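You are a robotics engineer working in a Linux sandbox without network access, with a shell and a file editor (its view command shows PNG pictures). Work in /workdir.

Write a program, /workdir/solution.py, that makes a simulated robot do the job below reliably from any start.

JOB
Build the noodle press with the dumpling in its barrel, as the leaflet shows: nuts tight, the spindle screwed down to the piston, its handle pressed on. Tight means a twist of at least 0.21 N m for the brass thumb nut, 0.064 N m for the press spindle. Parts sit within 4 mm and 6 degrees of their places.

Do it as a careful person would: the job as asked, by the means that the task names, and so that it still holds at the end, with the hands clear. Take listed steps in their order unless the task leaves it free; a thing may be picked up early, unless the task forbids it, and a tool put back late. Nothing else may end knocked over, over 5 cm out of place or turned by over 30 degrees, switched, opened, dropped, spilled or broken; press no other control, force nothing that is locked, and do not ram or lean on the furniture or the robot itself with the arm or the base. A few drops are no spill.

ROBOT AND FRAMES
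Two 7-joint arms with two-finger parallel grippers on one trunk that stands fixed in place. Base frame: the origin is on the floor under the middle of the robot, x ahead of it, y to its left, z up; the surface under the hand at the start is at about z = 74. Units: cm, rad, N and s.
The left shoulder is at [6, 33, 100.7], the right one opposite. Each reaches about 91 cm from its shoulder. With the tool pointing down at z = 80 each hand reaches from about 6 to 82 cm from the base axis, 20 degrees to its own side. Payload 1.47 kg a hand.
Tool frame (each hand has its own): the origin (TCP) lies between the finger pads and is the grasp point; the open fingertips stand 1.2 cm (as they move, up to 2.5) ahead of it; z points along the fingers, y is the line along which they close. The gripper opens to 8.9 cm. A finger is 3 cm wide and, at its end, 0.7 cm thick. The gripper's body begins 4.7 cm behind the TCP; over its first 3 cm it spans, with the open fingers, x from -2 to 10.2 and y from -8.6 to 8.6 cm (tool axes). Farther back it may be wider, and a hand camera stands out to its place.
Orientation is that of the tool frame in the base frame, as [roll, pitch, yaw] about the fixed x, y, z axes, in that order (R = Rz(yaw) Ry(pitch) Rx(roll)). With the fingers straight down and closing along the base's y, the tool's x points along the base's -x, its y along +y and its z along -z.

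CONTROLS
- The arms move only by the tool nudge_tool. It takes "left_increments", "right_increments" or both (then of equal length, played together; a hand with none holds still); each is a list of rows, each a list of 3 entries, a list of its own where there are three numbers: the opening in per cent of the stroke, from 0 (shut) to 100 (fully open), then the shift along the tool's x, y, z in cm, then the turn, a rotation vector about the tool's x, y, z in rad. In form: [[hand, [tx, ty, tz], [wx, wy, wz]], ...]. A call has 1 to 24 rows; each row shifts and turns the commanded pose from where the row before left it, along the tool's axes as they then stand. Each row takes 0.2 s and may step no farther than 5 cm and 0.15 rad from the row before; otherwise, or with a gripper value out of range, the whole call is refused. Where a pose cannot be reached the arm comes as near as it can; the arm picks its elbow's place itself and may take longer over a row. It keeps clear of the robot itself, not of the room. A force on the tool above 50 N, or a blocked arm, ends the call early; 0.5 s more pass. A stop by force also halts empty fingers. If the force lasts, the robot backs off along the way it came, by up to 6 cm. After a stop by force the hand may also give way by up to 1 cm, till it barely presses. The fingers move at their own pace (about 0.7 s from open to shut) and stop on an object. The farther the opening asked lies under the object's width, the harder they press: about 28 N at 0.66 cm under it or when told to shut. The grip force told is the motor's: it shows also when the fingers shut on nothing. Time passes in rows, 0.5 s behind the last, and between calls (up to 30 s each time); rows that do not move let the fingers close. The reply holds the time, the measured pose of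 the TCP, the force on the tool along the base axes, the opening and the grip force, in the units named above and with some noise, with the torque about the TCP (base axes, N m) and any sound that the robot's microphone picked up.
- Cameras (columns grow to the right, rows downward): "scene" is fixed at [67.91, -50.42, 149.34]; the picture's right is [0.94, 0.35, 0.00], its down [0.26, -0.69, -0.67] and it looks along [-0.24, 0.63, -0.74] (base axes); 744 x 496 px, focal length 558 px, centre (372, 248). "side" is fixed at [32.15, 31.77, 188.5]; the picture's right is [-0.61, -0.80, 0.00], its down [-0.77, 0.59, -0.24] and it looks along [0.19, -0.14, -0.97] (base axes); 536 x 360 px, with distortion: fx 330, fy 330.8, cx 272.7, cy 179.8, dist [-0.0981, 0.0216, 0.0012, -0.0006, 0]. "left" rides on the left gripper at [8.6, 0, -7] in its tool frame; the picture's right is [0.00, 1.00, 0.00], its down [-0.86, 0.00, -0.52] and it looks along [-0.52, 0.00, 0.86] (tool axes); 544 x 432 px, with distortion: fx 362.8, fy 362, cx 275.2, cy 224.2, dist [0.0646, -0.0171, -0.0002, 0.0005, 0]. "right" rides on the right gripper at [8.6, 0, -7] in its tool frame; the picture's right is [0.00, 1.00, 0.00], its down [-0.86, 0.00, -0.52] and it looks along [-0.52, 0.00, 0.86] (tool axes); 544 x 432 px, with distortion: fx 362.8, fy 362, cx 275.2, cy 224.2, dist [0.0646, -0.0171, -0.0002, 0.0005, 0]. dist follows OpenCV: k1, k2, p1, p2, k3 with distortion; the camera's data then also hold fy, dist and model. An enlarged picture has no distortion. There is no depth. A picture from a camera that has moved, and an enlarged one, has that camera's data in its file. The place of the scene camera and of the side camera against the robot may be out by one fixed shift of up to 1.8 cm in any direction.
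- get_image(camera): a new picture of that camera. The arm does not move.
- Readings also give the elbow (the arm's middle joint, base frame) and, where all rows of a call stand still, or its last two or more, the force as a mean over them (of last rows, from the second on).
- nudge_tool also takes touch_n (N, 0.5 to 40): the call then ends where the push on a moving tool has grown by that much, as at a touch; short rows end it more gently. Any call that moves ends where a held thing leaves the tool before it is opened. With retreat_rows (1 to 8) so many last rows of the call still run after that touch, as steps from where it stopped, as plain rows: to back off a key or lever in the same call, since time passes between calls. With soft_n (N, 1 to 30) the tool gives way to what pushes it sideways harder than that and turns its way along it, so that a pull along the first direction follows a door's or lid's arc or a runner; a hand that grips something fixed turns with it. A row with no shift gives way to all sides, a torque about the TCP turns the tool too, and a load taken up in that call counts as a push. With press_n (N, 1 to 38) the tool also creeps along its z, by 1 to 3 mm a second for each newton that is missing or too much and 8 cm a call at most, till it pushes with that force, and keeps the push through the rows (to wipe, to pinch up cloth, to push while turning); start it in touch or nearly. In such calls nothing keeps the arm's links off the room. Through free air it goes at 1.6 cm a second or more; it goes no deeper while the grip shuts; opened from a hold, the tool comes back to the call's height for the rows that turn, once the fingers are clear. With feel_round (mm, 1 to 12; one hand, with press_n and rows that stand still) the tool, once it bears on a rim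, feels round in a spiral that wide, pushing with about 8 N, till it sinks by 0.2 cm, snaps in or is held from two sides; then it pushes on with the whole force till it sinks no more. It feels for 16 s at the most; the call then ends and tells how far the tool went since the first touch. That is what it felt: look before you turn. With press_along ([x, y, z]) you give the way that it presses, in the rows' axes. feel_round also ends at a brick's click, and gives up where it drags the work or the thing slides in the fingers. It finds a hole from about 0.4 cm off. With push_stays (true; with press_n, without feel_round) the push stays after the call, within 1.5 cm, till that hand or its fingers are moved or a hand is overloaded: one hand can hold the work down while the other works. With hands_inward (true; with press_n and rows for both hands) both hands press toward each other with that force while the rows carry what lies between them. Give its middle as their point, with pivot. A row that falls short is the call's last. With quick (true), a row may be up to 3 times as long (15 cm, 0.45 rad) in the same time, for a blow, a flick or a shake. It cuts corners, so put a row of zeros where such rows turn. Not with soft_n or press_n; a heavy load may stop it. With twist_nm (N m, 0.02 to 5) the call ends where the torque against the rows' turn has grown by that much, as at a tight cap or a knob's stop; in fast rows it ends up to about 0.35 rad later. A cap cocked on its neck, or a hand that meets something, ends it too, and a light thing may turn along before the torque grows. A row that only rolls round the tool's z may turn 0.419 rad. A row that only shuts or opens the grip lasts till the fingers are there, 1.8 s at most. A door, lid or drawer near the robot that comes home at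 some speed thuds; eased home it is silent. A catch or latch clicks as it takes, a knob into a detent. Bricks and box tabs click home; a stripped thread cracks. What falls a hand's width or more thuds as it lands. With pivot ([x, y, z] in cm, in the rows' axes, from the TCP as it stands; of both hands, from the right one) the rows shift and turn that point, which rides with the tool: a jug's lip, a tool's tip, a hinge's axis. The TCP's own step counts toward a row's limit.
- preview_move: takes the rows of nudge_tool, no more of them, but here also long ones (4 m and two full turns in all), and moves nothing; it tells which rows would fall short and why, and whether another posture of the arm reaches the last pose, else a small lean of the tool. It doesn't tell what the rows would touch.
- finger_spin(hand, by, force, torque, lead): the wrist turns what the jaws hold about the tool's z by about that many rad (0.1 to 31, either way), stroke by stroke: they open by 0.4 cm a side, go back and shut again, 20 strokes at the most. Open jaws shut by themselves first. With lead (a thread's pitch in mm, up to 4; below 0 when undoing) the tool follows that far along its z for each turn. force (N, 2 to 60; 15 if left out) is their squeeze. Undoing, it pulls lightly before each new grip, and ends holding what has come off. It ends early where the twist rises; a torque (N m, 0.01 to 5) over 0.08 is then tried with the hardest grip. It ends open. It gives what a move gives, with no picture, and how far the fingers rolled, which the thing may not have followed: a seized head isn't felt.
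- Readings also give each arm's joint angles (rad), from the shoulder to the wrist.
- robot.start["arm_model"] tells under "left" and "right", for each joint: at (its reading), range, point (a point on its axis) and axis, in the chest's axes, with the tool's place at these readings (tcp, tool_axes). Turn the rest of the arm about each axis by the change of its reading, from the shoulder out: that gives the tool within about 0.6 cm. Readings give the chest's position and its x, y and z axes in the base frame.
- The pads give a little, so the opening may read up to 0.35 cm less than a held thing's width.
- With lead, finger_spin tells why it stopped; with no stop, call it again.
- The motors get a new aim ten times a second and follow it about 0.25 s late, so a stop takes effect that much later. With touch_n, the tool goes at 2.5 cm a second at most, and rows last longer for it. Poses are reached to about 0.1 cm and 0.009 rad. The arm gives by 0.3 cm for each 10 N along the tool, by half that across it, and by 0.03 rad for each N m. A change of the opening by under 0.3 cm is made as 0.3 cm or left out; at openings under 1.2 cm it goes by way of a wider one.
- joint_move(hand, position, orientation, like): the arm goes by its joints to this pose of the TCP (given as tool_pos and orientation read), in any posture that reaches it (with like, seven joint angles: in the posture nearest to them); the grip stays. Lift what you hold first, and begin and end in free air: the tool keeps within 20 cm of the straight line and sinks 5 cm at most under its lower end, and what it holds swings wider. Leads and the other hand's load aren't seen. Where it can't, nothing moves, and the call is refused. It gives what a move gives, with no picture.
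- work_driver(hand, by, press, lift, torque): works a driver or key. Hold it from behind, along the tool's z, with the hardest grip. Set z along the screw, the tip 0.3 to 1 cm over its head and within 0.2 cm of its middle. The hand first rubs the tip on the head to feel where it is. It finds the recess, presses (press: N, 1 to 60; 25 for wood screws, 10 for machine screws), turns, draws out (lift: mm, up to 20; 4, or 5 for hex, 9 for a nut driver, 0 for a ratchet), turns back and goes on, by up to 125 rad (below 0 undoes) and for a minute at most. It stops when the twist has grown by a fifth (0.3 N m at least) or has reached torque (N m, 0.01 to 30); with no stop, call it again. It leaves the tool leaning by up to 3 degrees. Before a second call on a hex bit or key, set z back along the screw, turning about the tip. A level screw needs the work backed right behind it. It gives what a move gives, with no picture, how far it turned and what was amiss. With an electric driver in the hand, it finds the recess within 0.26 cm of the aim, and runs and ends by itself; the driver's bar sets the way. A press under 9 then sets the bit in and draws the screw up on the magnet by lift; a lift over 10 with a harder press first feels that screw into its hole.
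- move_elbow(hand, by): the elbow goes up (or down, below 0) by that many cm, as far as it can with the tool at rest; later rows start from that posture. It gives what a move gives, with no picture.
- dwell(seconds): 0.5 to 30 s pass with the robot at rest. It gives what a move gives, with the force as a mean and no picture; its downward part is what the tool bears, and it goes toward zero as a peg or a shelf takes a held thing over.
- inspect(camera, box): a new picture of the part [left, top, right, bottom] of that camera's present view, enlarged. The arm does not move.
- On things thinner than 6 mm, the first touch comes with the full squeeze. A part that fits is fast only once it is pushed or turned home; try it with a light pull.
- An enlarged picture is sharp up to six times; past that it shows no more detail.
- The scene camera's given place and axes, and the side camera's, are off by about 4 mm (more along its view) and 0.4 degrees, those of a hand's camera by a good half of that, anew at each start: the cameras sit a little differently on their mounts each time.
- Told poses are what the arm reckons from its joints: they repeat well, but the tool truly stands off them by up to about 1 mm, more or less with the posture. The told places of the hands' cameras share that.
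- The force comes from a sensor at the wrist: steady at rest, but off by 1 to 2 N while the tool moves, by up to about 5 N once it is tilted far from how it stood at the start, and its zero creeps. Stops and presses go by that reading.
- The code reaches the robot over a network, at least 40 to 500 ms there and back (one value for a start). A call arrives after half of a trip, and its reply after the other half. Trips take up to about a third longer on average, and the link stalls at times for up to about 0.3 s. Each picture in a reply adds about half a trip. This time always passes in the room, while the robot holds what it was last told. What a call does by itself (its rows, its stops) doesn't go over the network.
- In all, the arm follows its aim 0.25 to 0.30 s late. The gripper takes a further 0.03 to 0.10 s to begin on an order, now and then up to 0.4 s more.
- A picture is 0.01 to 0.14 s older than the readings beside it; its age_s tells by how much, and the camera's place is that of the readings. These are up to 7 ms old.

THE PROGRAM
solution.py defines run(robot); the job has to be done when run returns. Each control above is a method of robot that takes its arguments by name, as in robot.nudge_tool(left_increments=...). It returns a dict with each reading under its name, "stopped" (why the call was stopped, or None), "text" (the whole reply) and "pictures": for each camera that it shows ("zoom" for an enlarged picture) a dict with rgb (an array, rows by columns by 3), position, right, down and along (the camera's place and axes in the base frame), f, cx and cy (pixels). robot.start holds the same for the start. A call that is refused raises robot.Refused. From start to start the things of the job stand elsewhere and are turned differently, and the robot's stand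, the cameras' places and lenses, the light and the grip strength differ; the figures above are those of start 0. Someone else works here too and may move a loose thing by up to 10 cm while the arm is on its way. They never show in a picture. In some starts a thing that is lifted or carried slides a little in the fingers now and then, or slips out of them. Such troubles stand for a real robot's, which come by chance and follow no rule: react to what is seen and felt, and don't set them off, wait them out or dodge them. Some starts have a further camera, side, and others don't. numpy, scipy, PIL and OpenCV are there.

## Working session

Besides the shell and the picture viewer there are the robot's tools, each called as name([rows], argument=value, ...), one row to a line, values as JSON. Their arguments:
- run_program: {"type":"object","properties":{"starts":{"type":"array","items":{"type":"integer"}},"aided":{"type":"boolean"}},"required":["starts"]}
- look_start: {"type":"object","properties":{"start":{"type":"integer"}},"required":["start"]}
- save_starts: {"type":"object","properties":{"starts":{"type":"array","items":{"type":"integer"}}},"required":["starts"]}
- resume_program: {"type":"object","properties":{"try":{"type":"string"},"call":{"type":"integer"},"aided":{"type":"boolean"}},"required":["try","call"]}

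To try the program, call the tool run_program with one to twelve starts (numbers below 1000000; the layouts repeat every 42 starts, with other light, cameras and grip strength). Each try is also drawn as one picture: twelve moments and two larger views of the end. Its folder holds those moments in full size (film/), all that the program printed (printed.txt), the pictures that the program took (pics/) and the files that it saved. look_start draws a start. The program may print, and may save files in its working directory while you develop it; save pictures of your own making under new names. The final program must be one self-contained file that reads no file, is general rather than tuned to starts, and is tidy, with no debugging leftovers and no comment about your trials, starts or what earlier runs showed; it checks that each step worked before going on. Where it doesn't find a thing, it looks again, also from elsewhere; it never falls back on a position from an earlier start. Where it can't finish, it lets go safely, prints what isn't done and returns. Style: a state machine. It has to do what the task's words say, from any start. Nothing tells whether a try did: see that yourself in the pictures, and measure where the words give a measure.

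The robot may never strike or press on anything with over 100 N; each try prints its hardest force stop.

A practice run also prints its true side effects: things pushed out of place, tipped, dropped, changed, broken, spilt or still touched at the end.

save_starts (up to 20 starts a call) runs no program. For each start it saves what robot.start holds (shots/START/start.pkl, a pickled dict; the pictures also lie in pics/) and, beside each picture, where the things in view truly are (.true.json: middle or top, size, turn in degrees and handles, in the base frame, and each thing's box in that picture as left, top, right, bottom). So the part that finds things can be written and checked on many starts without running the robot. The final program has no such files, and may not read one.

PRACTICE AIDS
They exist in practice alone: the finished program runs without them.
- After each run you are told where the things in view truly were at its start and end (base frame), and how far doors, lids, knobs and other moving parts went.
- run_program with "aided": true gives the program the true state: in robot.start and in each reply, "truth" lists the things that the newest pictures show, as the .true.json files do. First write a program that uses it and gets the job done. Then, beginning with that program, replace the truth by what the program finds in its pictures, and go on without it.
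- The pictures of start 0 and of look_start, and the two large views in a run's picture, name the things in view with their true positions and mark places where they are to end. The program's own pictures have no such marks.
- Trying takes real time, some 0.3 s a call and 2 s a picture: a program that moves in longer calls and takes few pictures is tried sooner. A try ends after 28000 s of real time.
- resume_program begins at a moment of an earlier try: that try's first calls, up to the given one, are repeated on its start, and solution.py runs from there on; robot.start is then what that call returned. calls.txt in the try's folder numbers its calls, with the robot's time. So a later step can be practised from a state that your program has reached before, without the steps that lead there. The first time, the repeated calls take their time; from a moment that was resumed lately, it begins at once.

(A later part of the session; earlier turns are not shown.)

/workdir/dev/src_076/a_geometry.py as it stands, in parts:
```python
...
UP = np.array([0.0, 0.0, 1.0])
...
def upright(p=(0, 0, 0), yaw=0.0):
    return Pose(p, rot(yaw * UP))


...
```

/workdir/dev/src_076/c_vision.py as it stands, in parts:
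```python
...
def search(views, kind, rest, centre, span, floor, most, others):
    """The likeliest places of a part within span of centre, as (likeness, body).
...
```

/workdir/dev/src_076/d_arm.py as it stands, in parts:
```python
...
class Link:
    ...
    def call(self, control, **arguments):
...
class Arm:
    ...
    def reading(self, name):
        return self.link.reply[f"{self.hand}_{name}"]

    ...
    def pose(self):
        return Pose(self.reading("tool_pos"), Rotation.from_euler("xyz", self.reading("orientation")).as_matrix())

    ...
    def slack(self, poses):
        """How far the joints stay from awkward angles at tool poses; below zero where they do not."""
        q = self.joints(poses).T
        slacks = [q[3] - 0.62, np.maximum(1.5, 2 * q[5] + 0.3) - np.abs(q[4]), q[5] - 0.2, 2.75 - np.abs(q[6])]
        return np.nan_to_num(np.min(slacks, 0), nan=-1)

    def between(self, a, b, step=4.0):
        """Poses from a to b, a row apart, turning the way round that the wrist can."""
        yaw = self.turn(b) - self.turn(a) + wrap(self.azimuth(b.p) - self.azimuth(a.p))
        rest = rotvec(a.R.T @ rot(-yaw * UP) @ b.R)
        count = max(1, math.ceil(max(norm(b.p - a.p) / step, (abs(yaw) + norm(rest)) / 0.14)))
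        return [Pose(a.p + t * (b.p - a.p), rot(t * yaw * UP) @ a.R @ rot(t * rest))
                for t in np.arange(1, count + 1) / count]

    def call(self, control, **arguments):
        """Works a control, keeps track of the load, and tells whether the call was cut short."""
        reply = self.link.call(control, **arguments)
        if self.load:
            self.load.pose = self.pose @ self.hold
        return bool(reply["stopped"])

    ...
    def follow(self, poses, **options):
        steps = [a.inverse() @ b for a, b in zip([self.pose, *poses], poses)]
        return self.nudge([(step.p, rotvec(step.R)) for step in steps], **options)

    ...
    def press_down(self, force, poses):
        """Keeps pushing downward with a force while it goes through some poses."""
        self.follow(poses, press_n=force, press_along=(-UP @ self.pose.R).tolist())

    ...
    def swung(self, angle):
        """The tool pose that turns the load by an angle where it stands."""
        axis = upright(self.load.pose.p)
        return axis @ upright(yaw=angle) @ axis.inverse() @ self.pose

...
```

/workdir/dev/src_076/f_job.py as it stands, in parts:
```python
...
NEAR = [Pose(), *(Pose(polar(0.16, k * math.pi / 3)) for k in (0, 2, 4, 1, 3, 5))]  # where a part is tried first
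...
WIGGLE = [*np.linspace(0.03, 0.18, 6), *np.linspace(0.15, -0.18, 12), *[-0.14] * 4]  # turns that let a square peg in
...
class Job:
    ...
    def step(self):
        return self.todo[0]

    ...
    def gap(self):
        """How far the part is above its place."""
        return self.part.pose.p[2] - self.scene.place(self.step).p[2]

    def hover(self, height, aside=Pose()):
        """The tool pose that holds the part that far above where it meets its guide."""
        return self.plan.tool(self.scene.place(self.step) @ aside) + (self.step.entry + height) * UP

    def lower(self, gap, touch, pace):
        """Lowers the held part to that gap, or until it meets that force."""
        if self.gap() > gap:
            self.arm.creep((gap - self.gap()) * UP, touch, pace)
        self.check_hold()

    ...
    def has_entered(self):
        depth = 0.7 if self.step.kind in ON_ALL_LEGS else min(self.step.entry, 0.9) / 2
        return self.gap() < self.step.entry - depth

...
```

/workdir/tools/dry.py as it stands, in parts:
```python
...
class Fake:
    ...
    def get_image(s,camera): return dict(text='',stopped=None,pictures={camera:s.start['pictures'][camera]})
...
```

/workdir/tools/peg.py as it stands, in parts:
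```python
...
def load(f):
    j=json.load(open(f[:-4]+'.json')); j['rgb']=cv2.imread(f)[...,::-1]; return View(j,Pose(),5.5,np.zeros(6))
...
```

```bash
cd /workdir; grep -n "^REACH leg" runs/077_start184/log.txt; awk '/^REACH leg/{c++} c>=3' runs/077_start184/log.txt | cut -c1-260 | head -90
```

```text
91:REACH leg call 46 t 118 left lean 15 facing 330->330 
132:REACH leg call 66 t 160 left lean 30 facing 300->300 
174:REACH leg call 86 t 201 right lean 75 facing 57->237 
REACH leg call 86 t 201 right lean 75 facing 57->237 
   #87 [204.6] R nudge 1  p[ 43.91 -59.   110.06] f[-0.3  0.  -0.1] t[-0.01 -0.04  0.01] w5.48 g0.0 q[-0.18 -0.07 -0.41  1.72  0.02] 
   #88 [207.8] L nudge 12  p[ 44.02  59.07 109.88] f[ 0.3 -0.4 -0.3] t[0.06 0.04 0.01] w5.48 g0.1 q[ 0.28 -0.09 -0.84  1.73  0.05] 
   #89 [209.1] R nudge 3  p[ 43.92 -58.97 109.96] f[-0.3  0.   0.1] t[ 0.   -0.04  0.01] w5.48 g0.1 q[-0.18 -0.07 -0.4   1.73  0.02] 
   #90 [210.1] R nudge 1  p[ 43.92 -58.97 109.97] f[-0.3  0.1  0.1] t[-0.01 -0.05  0.01] w5.48 g0.1 q[-0.18 -0.07 -0.4   1.73  0.02] 
   #91 [213.3] R joint   p[ 65.86 -23.24 109.96] f[-0.5 -1.3  3.1] t[-0.32  0.22  0.03] w5.48 g0.1 q[-0.94  0.15  0.86  1.97 -2.  ] 
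   #92 [215.5] R nudge 7  p[ 66.04 -23.23  93.79] f[-0.4 -1.5  3.3] t[-0.34  0.26  0.06] w5.48 g0.1 q[-0.82  0.5   0.78  2.05 -2.42] 
   #93 [215.5] R get_i   p[ 66.04 -23.23  93.79] f[-0.4 -1.5  3.3] t[-0.34  0.26  0.06] w5.48 g0.1 q[-0.82  0.5   0.78  2.05 -2.42] 
      TRUE press leg [72.2, -13.5, 84.4] -90.0 0 [74.5, 94.4]
      track leg d[0. 0. 0.] r[0. 0. 0.] -> [ 72.25 -13.48  74.5 ] yaw 0.0 like 0.47
   #94 [217.4] R nudge 3  p[ 65.84 -23.32  90.81] f[-0.4 -1.3  3.2] t[-0.33  0.24  0.04] w5.48 g0.0 q[-0.83  0.57  0.79  2.04 -2.49] 
   #95 [217.4] R get_i   p[ 65.84 -23.32  90.81] f[-0.4 -1.3  3.2] t[-0.33  0.24  0.04] w5.48 g0.0 q[-0.83  0.57  0.79  2.04 -2.49] 
      TRUE press leg [72.2, -13.5, 84.4] -90.0 0 [74.5, 94.4]
      track leg d[-0.01 -0.01  0.  ] r[0. 0. 0.] -> [ 72.24 -13.48  74.5 ] yaw 0.0 like 0.50
GRASP leg call 95 t 217 
   #96 [223.5] R nudge 24 {'touch_n': 7} p[ 71.73 -14.3   87.83] f[-0.8 -1.5  2.9] t[-0.3   0.21  0.04] w5.48 g0.0 q[-0.55  0.81  0.77  1.78 -2.54] 
   #97 [225.2] R nudge 1  p[ 71.72 -14.27  87.88] f[-0.4 -1.3  3.2] t[-0.33  0.22  0.07] w0.77 g27.4 q[-0.55  0.81  0.77  1.78 -2.54] 
   #98 [227.0] R nudge 5  p[ 71.7  -14.31  91.38] f[-0.5 -1.2  1.5] t[-0.33  0.23  0.03] w0.77 g27.5 q[-0.56  0.73  0.79  1.8  -2.46] 
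GAUGE leg call 98 t 227 
   #99 [230.8] R nudge 14  p[53.04 14.84 94.01] f[-0.4  0.1  0.8] t[-0.3  -0.14 -0.03] w0.77 g28.0 q[-0.05  0.93  0.78  1.44 -2.01] 
   #100 [236.3] R nudge 24 {'touch_n': 5} p[53.12 14.66 90.98] f[0.  0.1 0.4] t[-0.27 -0.11  0.  ] w0.77 g27.8 q[-0.05  0.98  0.77  1.44 -2.06] 
   #101 [241.6] R nudge 24 {'touch_n': 5} p[53.19 14.64 88.78] f[-0.2 -0.1  2.3] t[-0.29 -0.1   0.  ] w0.77 g27.7 q[-0.04  1.03  0.76  1.43 -2.08] stopped in row 22 (right hand): the force on the tool changed by as much as was asked; the commanded pose now lie
   #102 [242.9] R nudge 2  p[53.14 14.64 93.99] f[0.  0.3 0.4] t[-0.29 -0.12  0.01] w0.77 g27.7 q[-0.06  0.94  0.79  1.44 -2.01] 
ALIGN leg call 102 t 243 
   #103 [244.9] R nudge 6  p[55.33  0.1  96.04] f[0.1 0.1 0.5] t[-0.28 -0.13  0.  ] w0.77 g28.2 q[-0.35  0.81  0.77  1.55 -2.07] 
   #104 [244.9] R get_i   p[55.33  0.1  96.04] f[0.1 0.1 0.5] t[-0.28 -0.13  0.  ] w0.77 g28.2 q[-0.35  0.81  0.77  1.55 -2.07] 
      TRUE press leg [54.9, 0.9, 92.6] -31.0 1 [82.7, 102.6]
      track foot+ d[ 0.16  0.07 -0.  ] r[ 0.    0.   -0.01] -> [59.13 20.24 74.  ] yaw -1.2 like 0.69
   #105 [251.3] R nudge 24 {'touch_n': 7} p[55.67  9.36 96.33] f[0.  0.1 0.3] t[-0.26 -0.12  0.  ] w0.77 g27.8 q[-0.16  0.91  0.79  1.41 -1.98] 
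   #106 [256.7] R nudge 23 {'touch_n': 7} p[55.82 13.51 91.46] f[-0.2  0.2  0.5] t[-0.29 -0.14 -0.02] w0.77 g28.1 q[-0.04  1.05  0.76  1.31 -2.  ] 
   #107 [257.6] R nudge 1  p[55.82 13.19 91.52] f[-0.1  0.2  0.4] t[-0.28 -0.13  0.  ] w0.77 g28.3 q[-0.05  1.04  0.76  1.32 -2.  ] 
   #108 [257.6] R get_i   p[55.82 13.19 91.52] f[-0.1  0.2  0.4] t[-0.28 -0.13  0.  ] w0.77 g28.3 q[-0.05  1.04  0.76  1.32 -2.  ] 
      TRUE press leg [55.4, 14.0, 88.1] -31.0 0 [78.1, 98.0]
SEAT leg call 108 t 258 
   #109 [259.4] R nudge 3 {'touch_n': 7} p[55.84 13.21 91.07] f[-0.1  0.2  0.5] t[-0.29 -0.13 -0.01] w0.77 g28.1 q[-0.05  1.04  0.76  1.32 -2.02] 
   #110 [263.2] R nudge 15 {'touch_n': 5} p[55.71 13.26 89.45] f[-1.1  0.3  1. ] t[-0.27  0.05  0.03] w0.77 g27.9 q[-0.04  1.07  0.76  1.32 -2.04] 
   #111 [266.0] R nudge 14 {'touch_n': 4} p[55.73 13.25 88.89] f[-1.3  0.2  2.1] t[-0.24  0.05 -0.01] w0.77 g27.7 q[-0.04  1.09  0.76  1.31 -2.04] stopped in row 10 (right hand): the force on the tool changed by as much as was asked; the commanded pose now lie
   #112 [267.9] R nudge 6  p[55.77 13.3  88.88] f[-2.2 -1.1  5. ] t[-0.34  0.17  0.07] w0.77 g27.9 q[-0.02  1.12  0.74  1.24 -2.02] 
   #113 [269.7] R nudge 5  p[55.71 13.23 88.88] f[-1.1  0.6  4.6] t[-0.24  0.08  0.05] w0.77 g27.5 q[-0.02  1.11  0.75  1.25 -2.03] 
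   #114 [271.5] R nudge 5  p[55.66 13.22 88.89] f[-0.5  0.5  4.8] t[-0.23  0.    0.01] w0.77 g28.1 q[-0.03  1.11  0.75  1.26 -2.03] 
   #115 [273.3] R nudge 5  p[55.66 13.22 88.89] f[-0.6  0.4  4.8] t[-0.23 -0.01  0.01] w0.77 g28.3 q[-0.03  1.11  0.75  1.26 -2.03] 
   #116 [275.1] R nudge 5  p[55.61 13.23 88.89] f[0.2 0.  5.2] t[-0.27 -0.09  0.03] w0.77 g28.5 q[-0.03  1.1   0.75  1.27 -2.03] 
      gap 0.01
HOLD leg call 116 t 275 
CHOOSE plate call 116 t 275 
REACH plate call 116 t 275 left lean 0 facing 330->330 
   #117 [276.3] L nudge 1  p[ 44.05  58.99 109.87] f[ 0.3 -0.4  0. ] t[0.07 0.05 0.01] w3.48 g0.0 q[ 0.28 -0.09 -0.84  1.73  0.05] 
   #118 [279.2] L nudge 11  p[52.09 63.89 83.14] f[ 0.  -0.3  0. ] t[0.05 0.   0.01] w3.48 g0.1 q[-0.04  0.53 -0.63  1.84 -1.38] 
   #119 [279.2] L get_i   p[52.09 63.89 83.14] f[ 0.  -0.3  0. ] t[0.05 0.   0.01] w3.48 g0.1 q[-0.04  0.53 -0.63  1.84 -1.38] 
      TRUE three-cornered plate [52.0, 60.5, 74.8] -90.0 0 [74.4, 75.2]
      track plate d[ 0.    0.02 -0.  ] r[0.   0.   0.02] -> [50.12 60.54 74.4 ] yaw 0.0 like 0.94
   #120 [281.2] L nudge 3  p[52.15 63.93 80.27] f[ 0.2 -0.2  0.4] t[0.03 0.04 0.02] w3.48 g0.0 q[-0.06  0.58 -0.6   1.86 -1.4 ] 
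   #121 [281.2] L get_i   p[52.15 63.93 80.27] f[ 0.2 -0.2  0.4] t[0.03 0.04 0.02] w3.48 g0.0 q[-0.06  0.58 -0.6   1.86 -1.4 ] 
      TRUE three-cornered plate [52.0, 60.5, 74.8] -90.0 0 [74.4, 75.2]
      track plate d[-0.02  0.01 -0.  ] r[ 0.    0.   -0.02] -> [50.09 60.55 74.4 ] yaw 0.0 like 0.94
GRASP plate call 121 t 281 
   #122 [284.0] L nudge 8 {'touch_n': 7} p[51.99 63.97 77.07] f[ 0.3 -0.3  0.2] t[0.05 0.04 0.02] w3.48 g0.0 q[-0.09  0.64 -0.56  1.87 -1.43] 
   #123 [285.3] L nudge 1  p[51.99 63.93 77.06] f[ 0.8 -0.9  0.2] t[ 0.24 -0.09  0.  ] w2.53 g27.4 q[-0.09  0.64 -0.56  1.87 -1.43] 
   #124 [287.0] L nudge 5  p[52.   63.96 80.58] f[ 0.1 -0.3 -3.9] t[ 0.2  -0.06  0.01] w2.53 g28.0 q[-0.06  0.57 -0.59  1.87 -1.39] 
ALIGN plate call 124 t 287 
   #125 [290.9] L nudge 15  p[ 64.18  28.76 104.6 ] f[ 0.3 -0.5 -4. ] t[ 0.23 -0.05  0.02] w2.53 g27.6 q[ 0.48  0.42 -0.56  1.32 -0.6 ] 
   #126 [290.9] L get_i   p[ 64.18  28.76 104.6 ] f[ 0.3 -0.5 -4. ] t[ 0.23 -0.05  0.02] w2.53 g27.6 q[ 0.48  0.42 -0.56  1.32 -0.6 ] 
      TRUE three-cornered plate [63.9, 25.3, 102.3] -93.0 0 [101.9, 102.8]
      track plate d[-0.08  0.04  0.03] r[-0.12 -0.01 -0.07] -> [ 62.11  25.42 101.97] yaw -1.3 like 0.67
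      track foot+ d[-0.14 -0.05  0.  ] r[ 0.    0.   -0.22] -> [58.98 20.19 74.  ] yaw -1.4 like 0.57
      fit leg+ d[-0. -0. -0.] r[ 0.    0.   -0.01] -> [66.18 20.02 75.5 ] top [66.18 20.02 95.4 ] yaw -1.4 like 0.59
   #127 [297.5] L nudge 24 {'touch_n': 7} p[61.12 23.59 98.96] f[ 0.1 -0.3 -4. ] t[ 0.19 -0.08  0.01] w2.53 g28.1 q[ 0.61  0.32 -0.52  1.61 -0.48] 
   #128 [297.5] L get_i   p[61.12 23.59 98.96] f[ 0.1 -0.3 -4. ] t[ 0.19 -0.08  0.01] w2.53 g28.1 q[ 0.61  0.32 -0.52  1.61 -0.48] 
      TRUE three-cornered plate [60.9, 20.1, 96.7] -93.0 0 [96.3, 97.1]
      track plate d[-0.02 -0.01  0.03] r[-0.04  0.12 -0.18] -> [59.03 20.24 96.36] yaw -1.5 like 0.74
SEAT plate call 128 t 298 
   #129 [299.4] L nudge 3 {'touch_n': 7} p[61.06 23.54 98.55] f[ 0.1 -0.7 -3.8] t[ 0.24 -0.08  0.02] w2.53 g27.4 q[ 0.61  0.32 -0.52  1.63 -0.48] 
   #130 [303.4] L nudge 16 {'touch_n': 5} p[61.01 23.6  96.92] f[ 0.5 -1.5 -4.1] t[ 0.2  -0.03  0.09] w2.53 g27.9 q[ 0.61  0.33 -0.51  1.66 -0.48] 
   #131 [306.5] L nudge 11 {'touch_n': 10} p[61.06 23.56 94.69] f[ 0.4 -1.2 -4.4] t[ 0.21 -0.06  0.08] w2.53 g28.0 q[ 0.61  0.34 -0.5   1.71 -0.49] 
   #132 [309.7] R nudge 6  p[60.54  3.85 91.53] f[-0.1  0.6  1.9] t[-0.26 -0.12  0.02] w5.52 g0.0 q[-0.14  1.11  0.72  1.13 -1.98] 
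   #133 [315.3] R nudge 24  p[ 47.52 -45.99 106.31] f[-0.3 -0.1  0.8] t[ 0.02 -0.01  0.02] w5.52 g0.0 q[-1.22 -0.49  0.72  2.17 -0.63] 
   #134 [317.5] R nudge 7  p[ 44.09 -59.02 110.14] f[-0.2  0.1  0.2] t[-0.01 -0.02  0.01] w5.52 g0.1 q[-1.51 -0.08  0.87  1.71 -0.04] 
   #135 [321.7] L nudge 17 {'touch_n': 10} p[61.08 23.71 86.54] f[ 0.4 -1.  -4.3] t[ 0.19 -0.08  0.08] w2.53 g28.0 q[ 0.57  0.44 -0.46  1.82 -0.53] 
   #136 [325.0] L nudge 16 {'touch_n': 8} p[61.1  23.67 85.86] f[ 0.4 -0.7 -2. ] t[0.05 0.03 0.08] w2.53 g27.8 q[ 0.56  0.45 -0.45  1.82 -0.53] stopped in row 13 (left hand): the force on the tool changed by as much as was asked; the commanded pose now lies on
      gap 0.07
RELEASE plate call 136 t 325 
   #137 [327.2] L nudge 6  p[61.05 23.64 89.01] f[ 0.3 -0.2 -0.1] t[0.04 0.04 0.01] w3.48 g0.1 q[ 0.58  0.4  -0.46  1.79 -0.5 ] 
CHECK plate call 137 t 327 
   #138 [327.2] L get_i   p[61.05 23.64 89.01] f[ 0.3 -0.2 -0.1] t[0.04 0.04 0.01] w3.48 g0.1 q[ 0.58  0.4  -0.46  1.79 -0.5 ] 
      TRUE three-cornered plate [60.9, 20.1, 83.6] -91.0 0 [83.2, 84.0]
   #139 [329.8] L nudge 7  p[61.25 17.07 98.92] f[ 0.3 -0.4 -0.1] t[0.05 0.04 0.02] w3.48 g0.2 q[ 0.58  0.37 -0.37  1.52 -0.74] 
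   #140 [329.8] L get_i   p[61.25 17.07 98.92] f[ 0.3 -0.4 -0.1] t[0.05 0.04 0.02] w3.48 g0.2 q[ 0.58  0.37 -0.37  1.52 -0.74] 
      TRUE three-cornered plate [60.9, 20.1, 83.6] -91.0 0 [83.2, 84.0]
      track foot+ d[0.02 0.02 0.  ] r[0.   0.   0.13] -> [59.   20.22 74.  ] yaw -1.2 like 0.76
      fit plate d[ 0.01 -0.    0.  ] r[0.05 0.16 0.  ] -> [59.01 20.21 83.2 ] top [59.01 20.21 84.  ] yaw -1.2 like 0.88
```

```bash
cd /workdir && cat > solution.py <<'E'
import numpy as np
from PIL import Image
def show(r, tag):
    print(tag, r['right_tool_pos'], r['right_orientation'], r['right_ft_force'], r['right_ft_torque'], r['right_width'], r['right_joint angles'])
    for t in r.get('truth', []):
        if 'leg' in t['name'] or 'foot' in t['name']: print('   ', t)
def run(robot):
    show(robot.start, 'start')
    r = robot.get_image(camera='scene'); show(r, 'scene')
    r = robot.get_image(camera='right'); show(r, 'right')
    r = robot.inspect(camera='scene', box=[372, 150, 520, 300]); show(r, 'zoom')
E
cat runs/076_start184/pics/136_right.json; cat runs/076_start184/pics/131_right.json; ls runs/077_start184/pics | sed -n 60,90p
```

```text
{"position": [57.75, 9.06, 101.71], "right": [0.9011, 0.4336, 0.0027], "down": [0.3139, -0.6484, -0.6937], "along": [-0.299, 0.6259, -0.7204], "f": 362.8, "cx": 275.2, "cy": 224.2, "fy": 362.0, "dist": [0.0646, -0.0171, -0.0002, 0.0005, 0], "model": "radial", "age_s": 0.024}{"position": [57.29, -4.02, 106.23], "right": [0.9013, 0.4332, 0.0022], "down": [0.3135, -0.6486, -0.6936], "along": [-0.2991, 0.6258, -0.7204], "f": 362.8, "cx": 275.2, "cy": 224.2, "fy": 362.0, "dist": [0.0646, -0.0171, -0.0002, 0.0005, 0], "model": "radial", "age_s": 0.043}108_left.png
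110_left.json
110_left.png
118_right.json
118_right.png
120_right.json
120_right.png
131_right.json
131_right.png
136_right.json
136_right.png
148_left.json
148_left.png
151_left.json
151_left.png
156_left.json
156_left.png
159_left.json
159_left.png
170_left.json
170_left.png
172_left.json
172_left.png
```

resume_program(try="076_start184", call=110, aided=true)

```text
start 184: the program crashed; ended at 267 s after 1 calls; force stops 0; side effects: press leg2 is still touched; picture: runs/078_start184/film.png
truly, at the start (base frame, cm): cast iron press foot middle [59.1, 20.2, 75.6], turned -91.0 degrees; catch dish middle [50.7, 40.0, 75.2], turned -90.0 degrees; three-cornered plate middle [52.0, 60.5, 74.8], turned -90.0 degrees; three-armed yoke middle [67.5, 60.5, 75.4], turned -90.0 degrees; press leg middle [72.2, 1.5, 84.4], turned -90.0 degrees; brass sleeve middle [62.7, 1.5, 79.1], turned -90.0 degrees; press leg middle [72.2, -6.0, 84.4], turned -90.0 degrees; brass sleeve middle [62.7, -6.0, 79.1], turned -90.0 degrees; press leg middle [72.2, -13.5, 84.4], turned -90.0 degrees; brass sleeve middle [62.7, -13.5, 79.1], turned -90.0 degrees; holed die cup middle [61.7, 39.0, 75.6], turned -90.0 degrees; press barrel middle [62.7, -23.0, 77.5], turned -90.0 degrees; rice dumpling middle [48.7, -23.0, 76.1], turned -90.0 degrees; press piston middle [54.2, -13.5, 77.0], turned -90.0 degrees; brass thumb nut middle [47.2, 1.5, 75.1], turned -90.0 degrees; brass thumb nut middle [47.2, -6.0, 75.1], turned -90.0 degrees
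truly, at the end (base frame, cm): cast iron press foot middle [59.1, 20.2, 75.6], turned -91.0 degrees; catch dish middle [59.0, 20.2, 76.2], turned -76.0 degrees; three-cornered plate middle [52.0, 60.5, 74.8], turned -90.0 degrees; three-armed yoke middle [67.5, 60.5, 75.4], turned -90.0 degrees; press leg middle [66.3, 20.0, 85.4], turned -92.0 degrees; brass sleeve middle [62.7, 1.5, 79.1], turned -90.0 degrees; press leg middle [55.6, 26.5, 85.4], turned 28.0 degrees; brass sleeve middle [62.7, -6.0, 79.1], turned -90.0 degrees; press leg middle [55.4, 14.0, 86.9], turned -28.0 degrees; brass sleeve middle [62.7, -13.5, 79.1], turned -90.0 degrees; holed die cup middle [61.7, 39.0, 75.6], turned -90.0 degrees; press barrel middle [62.7, -23.0, 77.5], turned -90.0 degrees; rice dumpling middle [48.7, -23.0, 76.1], turned -90.0 degrees; press piston middle [54.2, -13.5, 77.0], turned -90.0 degrees; brass thumb nut middle [47.2, 1.5, 75.1], turned -90.0 degrees; brass thumb nut middle [47.2, -6.0, 75.1], turned -90.0 degrees
start [55.86, 13.16, 90.32] [-3.117, -1.306, 1.995] [-0.1, -0.4, 2.6] [-0.36, -0.11, 0.0] 0.77 [-0.054, 1.061, 0.768, 1.319, 0.74, 1.119, -2.007]
    {'name': 'cast iron press foot', 'centre': [59.1, 20.2, 75.6], 'size': [19.6, 19.6, 3.2], 'yaw': -91.0, 'tilt': 0, 'foot_top_z': [74.0, 77.2]}
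    {'name': 'press leg', 'centre': [66.3, 20.0, 85.4], 'size': [1.7, 1.7, 19.9], 'yaw': -92.0, 'tilt': 0, 'foot_top_z': [75.5, 95.4]}
    {'name': 'press leg', 'centre': [55.6, 26.5, 85.4], 'size': [1.7, 1.7, 19.9], 'yaw': 28.0, 'tilt': 0, 'foot_top_z': [75.5, 95.4]}
    {'name': 'press leg', 'centre': [55.4, 14.0, 86.9], 'size': [1.7, 1.7, 19.9], 'yaw': -28.0, 'tilt': 0, 'foot_top_z': [76.9, 96.8]}
Traceback (most recent call last):
  File "solution.py", line 9, in run
    r = robot.get_image(camera='scene'); show(r, 'scene')
                                         ~~~~^^^^^^^^^^^^
  File "solution.py", line 4, in show
    print(tag, r['right_tool_pos'], r['right_orientation'], r['right_ft_force'], r['right_ft_torque'], r['right_width'], r['right_joint angles'])
               ~^^^^^^^^^^^^^^^^^^
KeyError: 'right_tool_pos'
```

```bash
cd /workdir && cat runs/077_start184/pics/136_right.json; echo; cat src/d_arm.py; cat tools/build.py; ls dev
```

```text
{"position": [57.87, 9.06, 101.66], "right": [0.8991, 0.4377, -0.0031], "down": [0.3122, -0.6462, -0.6963], "along": [-0.3067, 0.6252, -0.7177], "f": 362.8, "cx": 275.2, "cy": 224.2, "fy": 362.0, "dist": [0.0646, -0.0171, -0.0002, 0.0005, 0], "model": "radial", "age_s": 0.038}


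# -------------------------------------------------------------------------------- arms

STROKE = 8.89   # the fingers' widest opening
STILL = [0.0, 0.0, 0.0]


class Trouble(Exception):
    """Something did not go as planned."""


class NoWay(Trouble):
    """A hand cannot get to a pose without coming too near to something."""


class Link:
    """The robot, its latest readings and the sounds that it has heard."""

    def __init__(self, robot):
        self.robot, self.reply, self.heard = robot, robot.start, set()

    def call(self, control, **arguments):
        try:
            reply = getattr(self.robot, control)(**arguments)
        except self.robot.Refused as refusal:
            raise Trouble(f"{control} was refused: {refusal}") from refusal
        for sounds in re.findall(r"heard: (.*)", reply["text"]):
            self.heard.update(re.findall(r"\w+", sounds))
        self.reply = {**self.reply, "stopped": None, **reply}
        return self.reply


class Arm:
    """One arm with its hand, its camera and the part that it holds."""

    def __init__(self, link, hand):
        self.link, self.hand, self.side = link, hand, 1 if hand == "left" else -1
        start = link.robot.start
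        chest, model = Pose(start["chest position"], np.array(start["chest axes"]).T), start["arm_model"][hand]
        self.zero, self.pivots = np.array(model["at"]), chest(model["point"])
        self.axes = np.array(model["axis"]) @ chest.R.T / norm(model["axis"], axis=1, keepdims=True)
        self.tool = chest @ Pose(model["tcp"], np.array(model["tool_axes"]).T)
        self.shoulder = self.pivots[0]
        self.parking = Pose([*(self.shoulder + polar(46, self.side * 0.6))[:2], 110], tool_axes(self.side * 0.6))
        self.mount = np.zeros(6)    # the correction of the camera's pose
        self.asked = STROKE
        self.load = None            # the held Body
        self.hold = None            # and its pose in the tool frame
        self.last_view = self.view()

    def reading(self, name):
        return self.link.reply[f"{self.hand}_{name}"]

    @property
    def pose(self):
        return Pose(self.reading("tool_pos"), Rotation.from_euler("xyz", self.reading("orientation")).as_matrix())

    @property
    def width(self):
        return self.reading("width")

    def azimuth(self, point):
        return heading(point - self.shoulder)

    def turn(self, pose):
        """The side that the camera is on, from straight away from the shoulder."""
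        return wrap(Pose(R=pose.R * [1, -1, -1]).yaw - self.azimuth(pose.p))

    def joints(self, poses, out=0.0):
        """Joint angles for tool poses, with the elbow up or turned out that far; not a number where there are none."""
        p, R = np.array([pose.p for pose in poses]), np.array([pose.R for pose in poses])
        q = np.array([[-self.side * self.azimuth(pose.p) - out, 0.2, out, 1.8, 0, 1.2, self.side * self.turn(pose)]
                      for pose in poses])
        for _ in range(16):
            turned, shift, lines = np.tile(np.eye(3), (len(q), 1, 1)), np.zeros((len(q), 3)), []
            for pivot, axis, angles in zip(self.pivots, self.axes, (q - self.zero).T):
                pivot, axis = turned @ pivot + shift, turned @ axis
                spin = rot(axis * angles[:, None])
                turned, shift = spin @ turned, np.einsum("nij,nj->ni", spin, shift - pivot) + pivot
                lines.append((pivot, axis))
            reached = turned @ self.tool.p + shift
            error = np.c_[(p - reached) / 30, rotvec(R @ (turned @ self.tool.R).transpose(0, 2, 1))]
            solved = norm(error, axis=1) < 0.004
            if solved.all():
                break
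            rates = np.stack([np.c_[np.cross(axis, reached - pivot) / 30, axis] for pivot, axis in lines], 1)
            rates[:, 2] = 0
            change = np.linalg.solve(rates @ rates.transpose(0, 2, 1) + 3e-4 * np.eye(7), rates @ error[..., None])
            q += change[..., 0] / np.maximum(1, np.abs(change).max(1) / 0.4)
        return np.where(solved[:, None], q, np.nan)

    def slack(self, poses):
        """How far the joints stay from awkward angles at tool poses; below zero where they do not."""
        q = self.joints(poses).T
        slacks = [q[3] - 0.62, np.maximum(1.5, 2 * q[5] + 0.3) - np.abs(q[4]), q[5] - 0.2, 2.75 - np.abs(q[6])]
        return np.nan_to_num(np.min(slacks, 0), nan=-1)

    def between(self, a, b, step=4.0):
        """Poses from a to b, a row apart, turning the way round that the wrist can."""
        yaw = self.turn(b) - self.turn(a) + wrap(self.azimuth(b.p) - self.azimuth(a.p))
        rest = rotvec(a.R.T @ rot(-yaw * UP) @ b.R)
        count = max(1, math.ceil(max(norm(b.p - a.p) / step, (abs(yaw) + norm(rest)) / 0.14)))
        return [Pose(a.p + t * (b.p - a.p), rot(t * yaw * UP) @ a.R @ rot(t * rest))
                for t in np.arange(1, count + 1) / count]

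    def call(self, control, **arguments):
        """Works a control, keeps track of the load, and tells whether the call was cut short."""
        reply = self.link.call(control, **arguments)
        if self.load:
            self.load.pose = self.pose @ self.hold
        return bool(reply["stopped"])

    def nudge(self, steps, **options):
        """Plays (shift, turn) steps; tells whether they were cut short."""
        rows = [[100 * self.asked / STROKE, list(map(float, shift)), list(map(float, turn))] for shift, turn in steps]
        return any(self.call("nudge_tool", **{f"{self.hand}_increments": rows[k:k + 24]}, **options)
                   for k in range(0, len(rows), 24))

    def follow(self, poses, **options):
        steps = [a.inverse() @ b for a, b in zip([self.pose, *poses], poses)]
        return self.nudge([(step.p, rotvec(step.R)) for step in steps], **options)

    def move(self, *goals, step=4.0, **options):
        """Goes through the goals in straight lines, and makes sure that it got there."""
        stops = [self.pose, *goals]
        stopped = self.follow([pose for a, b in zip(stops, goals) for pose in self.between(a, b, step)], **options)
        for _ in range(2):
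            miss = self.pose.inverse() @ goals[-1]
            if norm(miss.p) < 0.25 and norm(rotvec(miss.R)) < 0.02:
                return
            if stopped or norm(miss.p) > 4:
                break
            stopped = self.follow(self.between(self.pose, goals[-1], 1.0))
        if stopped or norm(miss.p) > 1:
            raise Trouble(f"the {self.hand} hand fell short: {self.link.reply['stopped']}")

    def creep(self, shift, touch, step):
        """Shifts the hand until it meets a force; tells whether it did."""
        return self.follow(self.between(self.pose, self.pose + shift, step), touch_n=touch)

    def press_down(self, force, poses):
        """Keeps pushing downward with a force while it goes through some poses."""
        self.follow(poses, press_n=force, press_along=(-UP @ self.pose.R).tolist())

    def give_way(self, idle):
        """Shifts the hand to the side that it is pushed to, until the force is back at an idle reading."""
        for _ in range(5):
            push = np.subtract(self.reading("ft_force"), idle) * [1, 1, 0]
            if norm(push) > 0.4:
                self.nudge([(np.clip(push / 12, -0.12, 0.12) @ self.pose.R, STILL)] + [(STILL, STILL)] * 4)

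    def swung(self, angle):
        """The tool pose that turns the load by an angle where it stands."""
        axis = upright(self.load.pose.p)
        return axis @ upright(yaw=angle) @ axis.inverse() @ self.pose

    def grip(self, width):
        self.asked = min(max(float(width), 0.0), STROKE)
        self.nudge([(STILL, STILL)])

    def take(self, body):
        self.load, self.hold = body, self.pose.inverse() @ body.pose

    def let_go(self, step):
        """Opens the fingers and draws them back along their axis."""
        self.load, self.asked = None, step.opening
        self.nudge([(STILL, STILL)] * 2 + [(-step.back / 4 * UP, STILL)] * 4)

    def sweep(self, goal, out=0.0):
        """Goes by the joints, as high as it parks, to above goal; the elbow ends up, or turned out that far."""
        start, goal = (pose + max(0, self.parking.p[2] - pose.p[2]) * UP for pose in (self.pose, goal))
        like = self.joints([goal], out)[0]
        if np.isnan(like).any():
            raise NoWay(f"the {self.hand} arm has no posture for it")
        self.move(start)
        self.call("joint_move", hand=self.hand, position=goal.p.tolist(), like=like.tolist(),
                  orientation=Rotation.from_matrix(goal.R).as_euler("xyz").tolist())

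    def view(self):
        """The view in the latest reply."""
        return View(self.link.reply["pictures"][self.hand], self.pose, self.width, self.mount)

    def look(self):
        self.call("get_image", camera=self.hand)
        self.last_view = self.view()
        return self.last_view

    def viewpoint(self, target, turn, lean, distance):
        """The tool pose from which the camera looks at target."""
        R = tool_axes(self.azimuth(target) + rad(turn), rad(lean))
        return Pose(target - R @ (CAMERA + distance * SIGHT), R)
"""build.py [final] [resume=RUN:CALL[:STATE]] [stop=STATE:N] [max=N] [exp=FILE]"""
import sys,glob,pickle,base64
a=dict(x.split('=') if '=' in x else (x,1) for x in sys.argv[1:])
s=''.join(open(f).read() for f in sorted(glob.glob('/workdir/src/[a-y]_*.py')))
if 'final' not in a:
    res=None
    if 'resume' in a:
        run,call,*st=a['resume'].split(':'); d=f'/workdir/runs/{run}'
        sn=[x for x in pickle.load(open(d+'/state.pkl','rb'))['snaps'] if x[0]==int(call) and (not st or x[1]==st[0])][0]
        res=(sn[0],sn[1],base64.b64encode(sn[3]).decode()); print('resume',d,sn[:3])
    stop=(a['stop'].split(':')[0],int(a['stop'].split(':')[1])) if 'stop' in a else None
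    s+=f"\nRESUME={res!r}\nSTOP={stop!r}\nMAXTROUBLE={int(a.get('max',99))}\n"+open('/workdir/dev/z_debug.py').read()
    if 'exp' in a: s+=open(a['exp']).read()
open('/workdir/solution.py','w').write(s); compile(s,'s','exec'); print(len(s.split('\n')),'lines')
base0.py
base1.py
final_066.py
final_076.py
lib_exp.py
src_066
src_076
steady.py
t1.py
t10.py
t11.py
t12.py
t13.py
t14.py
t15.py
t16.py
t2.py
t3.py
t4.py
t5.py
t6.py
t7.py
t8.py
t9.py
x1.py
x10.py
x11.py
x12.py
x13.py
x14.py
x15.py
x16.py
x17.py
x2.py
x3.py
x4.py
x6.py
x7.py
x8.py
x9.py
x_drop.py
z_debug.py
```

```bash
cd /workdir && cat > dev/x18.py <<'E'

def _tr(job, tag):
    arm = job.arm
    r = job.link.call('get_image', camera='scene')
    legs = [t for t in r['truth'] if t['name'] == 'press leg' and abs(t['centre'][1] - 14) < 4]
    print(tag, 'p', arm.pose.p, 'f', arm.reading('ft_force'), 't', arm.reading('ft_torque'), f'gap {job.gap():.2f}', [(t['centre'], t['yaw'], t['tilt'], t['foot_top_z']) for t in legs], flush=True)
def experiment(job):
    arm = job.arm
    arm.load.pose = arm.pose @ arm.hold
    print(job.link.reply['text'][:900])
    _tr(job, 'start')
    poses = [arm.swung(angle) for angle in WIGGLE]
    print(arm.slack(poses))
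    arm.press_down(2.5, list(itertools.compress(poses, arm.slack(poses) > -0.1)))
    print(job.link.reply['text'][:900])
    _tr(job, 'wiggled')
    for aside in NEAR[:3]:
        over = job.hover(1.1, aside)
        lifted = arm.pose + (over.p[2] - arm.pose.p[2]) * UP
        print(arm.follow([lifted, *arm.between(lifted, over), job.hover(0.5, aside)], touch_n=7))
        _tr(job, 'over')
        job.lower(max(job.step.entry - 0.9, 0) - 0.1, 5, 0.1)
        _tr(job, 'lowered')
        if job.has_entered(): break
        poses = [arm.swung(angle) for angle in WIGGLE]
        arm.press_down(2.5, list(itertools.compress(poses, arm.slack(poses) > -0.1)))
        _tr(job, 'wiggled')
        if job.has_entered(): break
E
export PYTHONPATH=tools:$PYTHONPATH && python3 tools/build.py resume=077_start184:108:SEAT exp=dev/x18.py
```

```text
resume /workdir/runs/077_start184 (108, 'SEAT', 'leg')
2076 lines
```

resume_program(try="076_start184", call=110, aided=true)

```text
start 184: the program ran to its end; ended at 307 s after 21 calls; force stops 0; side effects: press leg2 is still touched; picture: runs/079_start184/film.png
truly, at the start (base frame, cm): cast iron press foot middle [59.1, 20.2, 75.6], turned -91.0 degrees; catch dish middle [50.7, 40.0, 75.2], turned -90.0 degrees; three-cornered plate middle [52.0, 60.5, 74.8], turned -90.0 degrees; three-armed yoke middle [67.5, 60.5, 75.4], turned -90.0 degrees; press leg middle [72.2, 1.5, 84.4], turned -90.0 degrees; brass sleeve middle [62.7, 1.5, 79.1], turned -90.0 degrees; press leg middle [72.2, -6.0, 84.4], turned -90.0 degrees; brass sleeve middle [62.7, -6.0, 79.1], turned -90.0 degrees; press leg middle [72.2, -13.5, 84.4], turned -90.0 degrees; brass sleeve middle [62.7, -13.5, 79.1], turned -90.0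 degrees; holed die cup middle [61.7, 39.0, 75.6], turned -90.0 degrees; press barrel middle [62.7, -23.0, 77.5], turned -90.0 degrees; rice dumpling middle [48.7, -23.0, 76.1], turned -90.0 degrees; press piston middle [54.2, -13.5, 77.0], turned -90.0 degrees; brass thumb nut middle [47.2, 1.5, 75.1], turned -90.0 degrees; brass thumb nut middle [47.2, -6.0, 75.1], turned -90.0 degrees
truly, at the end (base frame, cm): cast iron press foot middle [59.1, 20.2, 75.6], turned -91.0 degrees; catch dish middle [59.0, 20.2, 76.2], turned -76.0 degrees; three-cornered plate middle [52.0, 60.5, 74.8], turned -90.0 degrees; three-armed yoke middle [67.5, 60.5, 75.4], turned -90.0 degrees; press leg middle [66.3, 20.0, 85.4], turned -92.0 degrees; brass sleeve middle [62.7, 1.5, 79.1], turned -90.0 degrees; press leg middle [55.6, 26.5, 85.4], turned 28.0 degrees; brass sleeve middle [62.7, -6.0, 79.1], turned -90.0 degrees; press leg middle [55.6, 14.0, 87.2], turned -31.0 degrees; brass sleeve middle [62.7, -13.5, 79.1], turned -90.0 degrees; holed die cup middle [61.7, 39.0, 75.6], turned -90.0 degrees; press barrel middle [62.7, -23.0, 77.5], turned -90.0 degrees; rice dumpling middle [48.7, -23.0, 76.1], turned -90.0 degrees; press piston middle [54.2, -13.5, 77.0], turned -90.0 degrees; brass thumb nut middle [47.2, 1.5, 75.1], turned -90.0 degrees; brass thumb nut middle [47.2, -6.0, 75.1], turned -90.0 degrees
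.0]]
stopped in row 12 (right hand): the force on the tool changed by as much as was asked; the commanded pose now lies on the row
start p [55.86 13.16 90.32] f [-0.1, -0.4, 2.6] t [-0.36, -0.11, 0.0] gap 1.44 [([55.4, 14.0, 86.9], -28.0, 0, [76.9, 96.8])]
[0.59 0.55 0.49 0.43 0.36 0.29 0.36 0.43 0.49 0.55 0.59 0.58 0.56 0.55 0.54 0.53 0.51 0.5  0.52 0.52 0.52 0.52]
clock: 271.8
left_tool_pos: [44.07, 58.92, 110.2]
left_orientation: [-3.133, -0.005, 0.598]
left_ft_force: [0.1, -0.5, 0.0]
left_mean force: [0.15, -0.49, 0.03]
left_ft_torque: [0.09, 0.03, 0.0]
left_width: 5.48
left_gripper_force: 0.0
left_joint angles: [0.077, -0.073, -0.639, 1.721, -0.052, 1.475, 0.042]
left_elbow: [8.32, 36.02, 130.2]
right_tool_pos: [55.69, 13.11, 90.38]
right_orientation: [-3.13, -1.307, 1.867]
right_ft_force: [0.0, 0.0, 0.9]
right_mean force: [-0.07, 0.01, 0.8]
right_ft_torque: [-0.34, -0.11, -0.01]
right_width: 0.77
right_gripper_force: 27.5
right_joint angles: [-0.129, 0.977, 0.822, 1.518, 0.862, 0.92, -2.079]
right_elbow: [32.61, -32.59, 114.11]
right joints allow a turn about the tool's z of: [5.236, -1.92]
chest position: [-0.01, -0.01, 100.7]
chest axes: [[1.0, 0.0, 0.0], [0.0, 1.0, 0.0], [0.0, 0.0, 1.0]]
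wiggled p [55.69 13.11 90.38] f [0.0, 0.0, 0.9] t [-0.34, -0.11, -0.01] gap 1.50 [([55.4, 14.1, 86.9], -35.0, 0, [77.0, 96.9])]
False
over p [55.8  13.26 91.06] f [-0.1, 0.2, 0.5] t [-0.29, -0.13, 0.0] gap 2.18 [([55.4, 14.1, 87.6], -27.0, 0, [77.6, 97.5])]
lowered p [55.79 13.25 90.34] f [-0.1, -0.2, 1.6] t [-0.33, -0.11, 0.0] gap 1.45 [([55.4, 14.1, 86.9], -27.0, 1, [76.9, 96.8])]
wiggled p [55.65 13.22 90.39] f [-0.1, 0.1, 0.7] t [-0.33, -0.1, -0.01] gap 1.51 [([55.3, 14.1, 86.9], -31.0, 0, [77.0, 96.9])]
False
over p [55.72 13.14 91.11] f [0.0, 0.1, 0.5] t [-0.29, -0.12, 0.0] gap 2.23 [([55.3, 14.0, 87.6], -23.0, 1, [77.7, 97.6])]
lowered p [55.67 13.26 90.36] f [-0.6, 0.7, 2.5] t [-0.18, -0.06, -0.03] gap 1.48 [([55.3, 14.1, 86.9], -23.0, 1, [76.9, 96.9])]
wiggled p [55.62 13.14 90.4 ] f [-0.1, 0.2, 1.0] t [-0.33, -0.1, 0.0] gap 1.52 [([55.3, 14.0, 86.9], -31.0, 1, [77.0, 96.9])]
False
over p [55.9  13.21 91.1 ] f [-0.1, 0.1, 0.4] t [-0.27, -0.11, -0.01] gap 2.22 [([55.5, 14.0, 87.7], -24.0, 1, [77.7, 97.6])]
lowered p [55.84 13.23 90.36] f [-1.2, 0.7, 2.0] t [-0.19, 0.05, 0.02] gap 1.48 [([55.4, 14.1, 86.9], -24.0, 1, [76.9, 96.9])]
wiggled p [55.87 13.11 90.63] f [0.0, 0.0, 0.8] t [-0.33, -0.1, -0.01] gap 1.75 [([55.6, 14.0, 87.2], -31.0, 1, [77.2, 97.1])]
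```

```bash
cd /workdir && python3 - <<'E'
import glob,re
for f in sorted(glob.glob('runs/07[0-7]_*/log.txt')+glob.glob('runs/06[3-5]_*/log.txt')):
    L=open(f).read().split('\n'); out=[]
    for i,l in enumerate(L):
        if l.startswith('REACH leg'): lean=re.search(r'lean (\d+)',l).group(1)
        if l.startswith('GRASP leg'):
            fs=[re.search(r' f\[([^\]]*)\]',x) for x in L[i+1:i+4]]
            if all(fs): w=float(fs[0].group(1).split()[2])-float(fs[2].group(1).split()[2])
        if l.startswith('SEAT leg'):
            m=re.search(r' f\[([^\]]*)\]',L[i+1]) 
            n=0;j=i+1
            while j<len(L) and L[j].startswith(' '):
                n+='press_n' in L[j]; j+=1
            try: out.append(f"{lean}:idle{m.group(1).split()[2]} w{w:.1f} wig{n}")
            except Exception: pass
    if out: print(f.split('/')[1],' | '.join(out))
E
cat > dev/x18.py <<'E'

def _tr(job, tag):
    arm = job.arm
    r = job.link.call('get_image', camera='scene')
    legs = [t for t in r['truth'] if t['name'] == 'press leg' and abs(t['centre'][1] - 14) < 4]
    print(tag, 'p', arm.pose.p, 'f', arm.reading('ft_force'), 't', arm.reading('ft_torque'), f'gap {job.gap():.2f}', [(t['centre'], t['yaw'], t['tilt'], t['foot_top_z']) for t in legs], flush=True)
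def experiment(job):
    arm = job.arm
    arm.load.pose = arm.pose @ arm.hold
    poses = [arm.swung(angle) for angle in WIGGLE]
    arm.press_down(2.5 + 2.1, list(itertools.compress(poses, arm.slack(poses) > -0.1)))
    _tr(job, 'wiggled')
    for turn in (0.1, -0.12, 0.15, -0.17):
        aside = upright(yaw=turn)
        over = job.hover(1.1, aside)
        lifted = arm.pose + (over.p[2] - arm.pose.p[2]) * UP
        print(arm.follow([*arm.between(arm.pose, lifted, 0.8), *arm.between(lifted, over), job.hover(0.5, aside)]))
        job.lower(max(job.step.entry - 0.9, 0) - 0.1, 5, 0.1)
        _tr(job, 'lowered')
        if job.has_entered(): continue
        poses = [arm.swung(angle) for angle in WIGGLE]
        arm.press_down(2.5 + 2.1, list(itertools.compress(poses, arm.slack(poses) > -0.1)))
        _tr(job, 'wiggled')
E
export PYTHONPATH=tools:$PYTHONPATH && python3 tools/build.py resume=077_start184:108:SEAT exp=dev/x18.py
```

```text
063_start144 15:idle-0.9 w1.6 wig0 | 30:idle-1.2 w1.8 wig0 | 15:idle-2.5 w1.9 wig0
063_start145 0:idle-1.4 w1.5 wig0 | 0:idle-1.3 w1.9 wig0 | 0:idle-2. w1.9 wig0
063_start146 0:idle-1.7 w1.4 wig0 | 15:idle-2.6 w1.6 wig0 | 0:idle-2.2 w1.7 wig0 | 0:idle-1.5 w1.5 wig0
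063_start147 15:idle-1.9 w1.7 wig0 | 15:idle-1.8 w1.9 wig0 | 0:idle-1.4 w1.8 wig0
063_start148 15:idle-1.5 w1.7 wig0 | 15:idle-1.4 w1.8 wig0 | 0:idle-1.1 w2.1 wig0
063_start149 30:idle-1.5 w1.5 wig16 | 30:idle-1.4 w1.8 wig0 | 15:idle-1.6 w1.7 wig0
063_start150 15:idle-2. w2.0 wig0 | 30:idle-1.9 w1.7 wig0 | 15:idle-1.5 w2.1 wig0
063_start151 40:idle-1.1 w1.9 wig0 | 30:idle-1.6 w1.9 wig0 | 15:idle-1.8 w1.7 wig0
063_start152 0:idle-1.6 w1.6 wig0 | 0:idle-1.3 w1.8 wig0 | 15:idle-1.8 w1.6 wig0
063_start153 30:idle-1.5 w2.2 wig0 | 30:idle-1.5 w1.8 wig0 | 15:idle-0.9 w1.4 wig1
063_start154 0:idle-1.4 w2.0 wig0 | 0:idle-1.2 w1.6 wig0 | 0:idle-1. w1.9 wig0
063_start155 15:idle-1.6 w2.4 wig0 | 15:idle-1.8 w1.8 wig0 | 0:idle-1.4 w1.9 wig0
071_start1 15:idle-1.7 w1.9 wig0
071_start10 0:idle-1.3 w1.8 wig0
071_start17 15:idle-1.4 w1.8 wig0
071_start18 15:idle-1.4 w1.4 wig0
071_start2 30:idle-1. w1.8 wig1
071_start20 0:idle-1.5 w1.8 wig0
071_start23 15:idle-2. w1.4 wig0
071_start26 0:idle-1.3 w1.8 wig0
071_start27 30:idle-1.1 w1.7 wig0
071_start3 15:idle-1.9 w1.4 wig0
071_start5 0:idle-1.6 w1.8 wig0
071_start7 0:idle-2.1 w1.5 wig0
072_start0 15:idle-1.6 w2.3 wig0 | 30:idle-0.5 w1.7 wig0 | 75:idle-1.4 w1.9 wig0
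072_start1 15:idle-2. w2.1 wig0 | 15:idle-1.4 w1.8 wig0 | 75:idle-1.2 w1.8 wig1
072_start10 0:idle-1.3 w1.6 wig0 | 0:idle-1.2 w1.4 wig0 | 75:idle-1.6 w1.5 wig0
072_start7 0:idle-1.5 w1.5 wig0 | 15:idle-2.7 w2.1 wig0 | 75:idle2.6 w1.8 wig17 | 75:idle-0.7 w1.8 wig8 | 75:idle-0.8 w1.8 wig4
073_start1 15:idle-1.6 w1.6 wig0 | 15:idle-1.5 w1.6 wig0 | 75:idle-1.9 w1.8 wig8 | 75:idle-2. w1.8 wig8
073_start25 40:idle-2.8 w1.3 wig1 | 30:idle-1.9 w1.7 wig0 | 75:idle-2.6 w1.5 wig0
073_start3 15:idle-1.2 w1.9 wig0 | 30:idle-1.4 w1.6 wig0 | 75:idle-1.8 w1.7 wig4
073_start34 40:idle-1.8 w1.7 wig0 | 30:idle-1.7 w2.0 wig0 | 75:idle-1.5 w1.6 wig4 | 75:idle-1.5 w1.6 wig4
073_start38 15:idle-2. w2.0 wig0 | 15:idle-1.8 w2.0 wig0 | 75:idle-3.2 w1.6 wig0
073_start7 0:idle-1.9 w2.5 wig0 | 15:idle-2.6 w1.7 wig0 | 75:idle-0.7 w1.3 wig8 | 75:idle-0.6 w1.3 wig8
074_start1 15:idle-1.9 w1.6 wig0 | 15:idle-1.5 w1.6 wig0 | 75:idle-1.1 w1.6 wig0
074_start3 15:idle-1.5 w1.8 wig0 | 30:idle-1.8 w1.6 wig0 | 75:idle-1.8 w1.5 wig0
074_start34 40:idle-1.2 w1.7 wig0 | 30:idle-1.5 w1.5 wig0 | 75:idle-1.6 w1.6 wig0
074_start4 0:idle-0.9 w1.6 wig0 | 0:idle1. w1.9 wig16 | 0:idle-0.8 w1.9 wig2 | 75:idle-1.3 w2.1 wig1
074_start6 15:idle-1. w1.5 wig0 | 15:idle-0.7 w1.8 wig0 | 75:idle-1. w1.4 wig0
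074_start7 0:idle-1.8 w3.1 wig0 | 15:idle-2.6 w1.7 wig0 | 75:idle-0.7 w1.6 wig1
075_start0 15:idle-1.4 w1.9 wig0 | 30:idle-0.5 w1.7 wig0 | 75:idle-1.3 w1.7 wig1
075_start1 15:idle-1.9 w1.9 wig0 | 15:idle-1.6 w1.8 wig0 | 75:idle-1. w1.6 wig1
075_start10 0:idle-1.1 w1.6 wig0 | 0:idle-1.1 w2.0 wig0 | 75:idle-1.7 w1.6 wig0
075_start38 15:idle-2.3 w1.4 wig0 | 15:idle-1.7 w1.4 wig1 | 75:idle-3. w1.6 wig1
075_start4 0:idle-1.2 w1.8 wig0 | 0:idle-0.8 w1.7 wig0 | 75:idle-1.1 w1.2 wig0
075_start7 0:idle-1.9 w2.3 wig0 | 15:idle1.5 w1.4 wig8 | 15:idle-2.3 w1.4 wig0 | 75:idle-0.6 w1.8 wig0
077_start184 15:idle-1.4 w2.0 wig0 | 30:idle-1.4 w2.1 wig0 | 75:idle0.5 w1.4 wig0
resume /workdir/runs/077_start184 (108, 'SEAT', 'leg')
2071 lines
```

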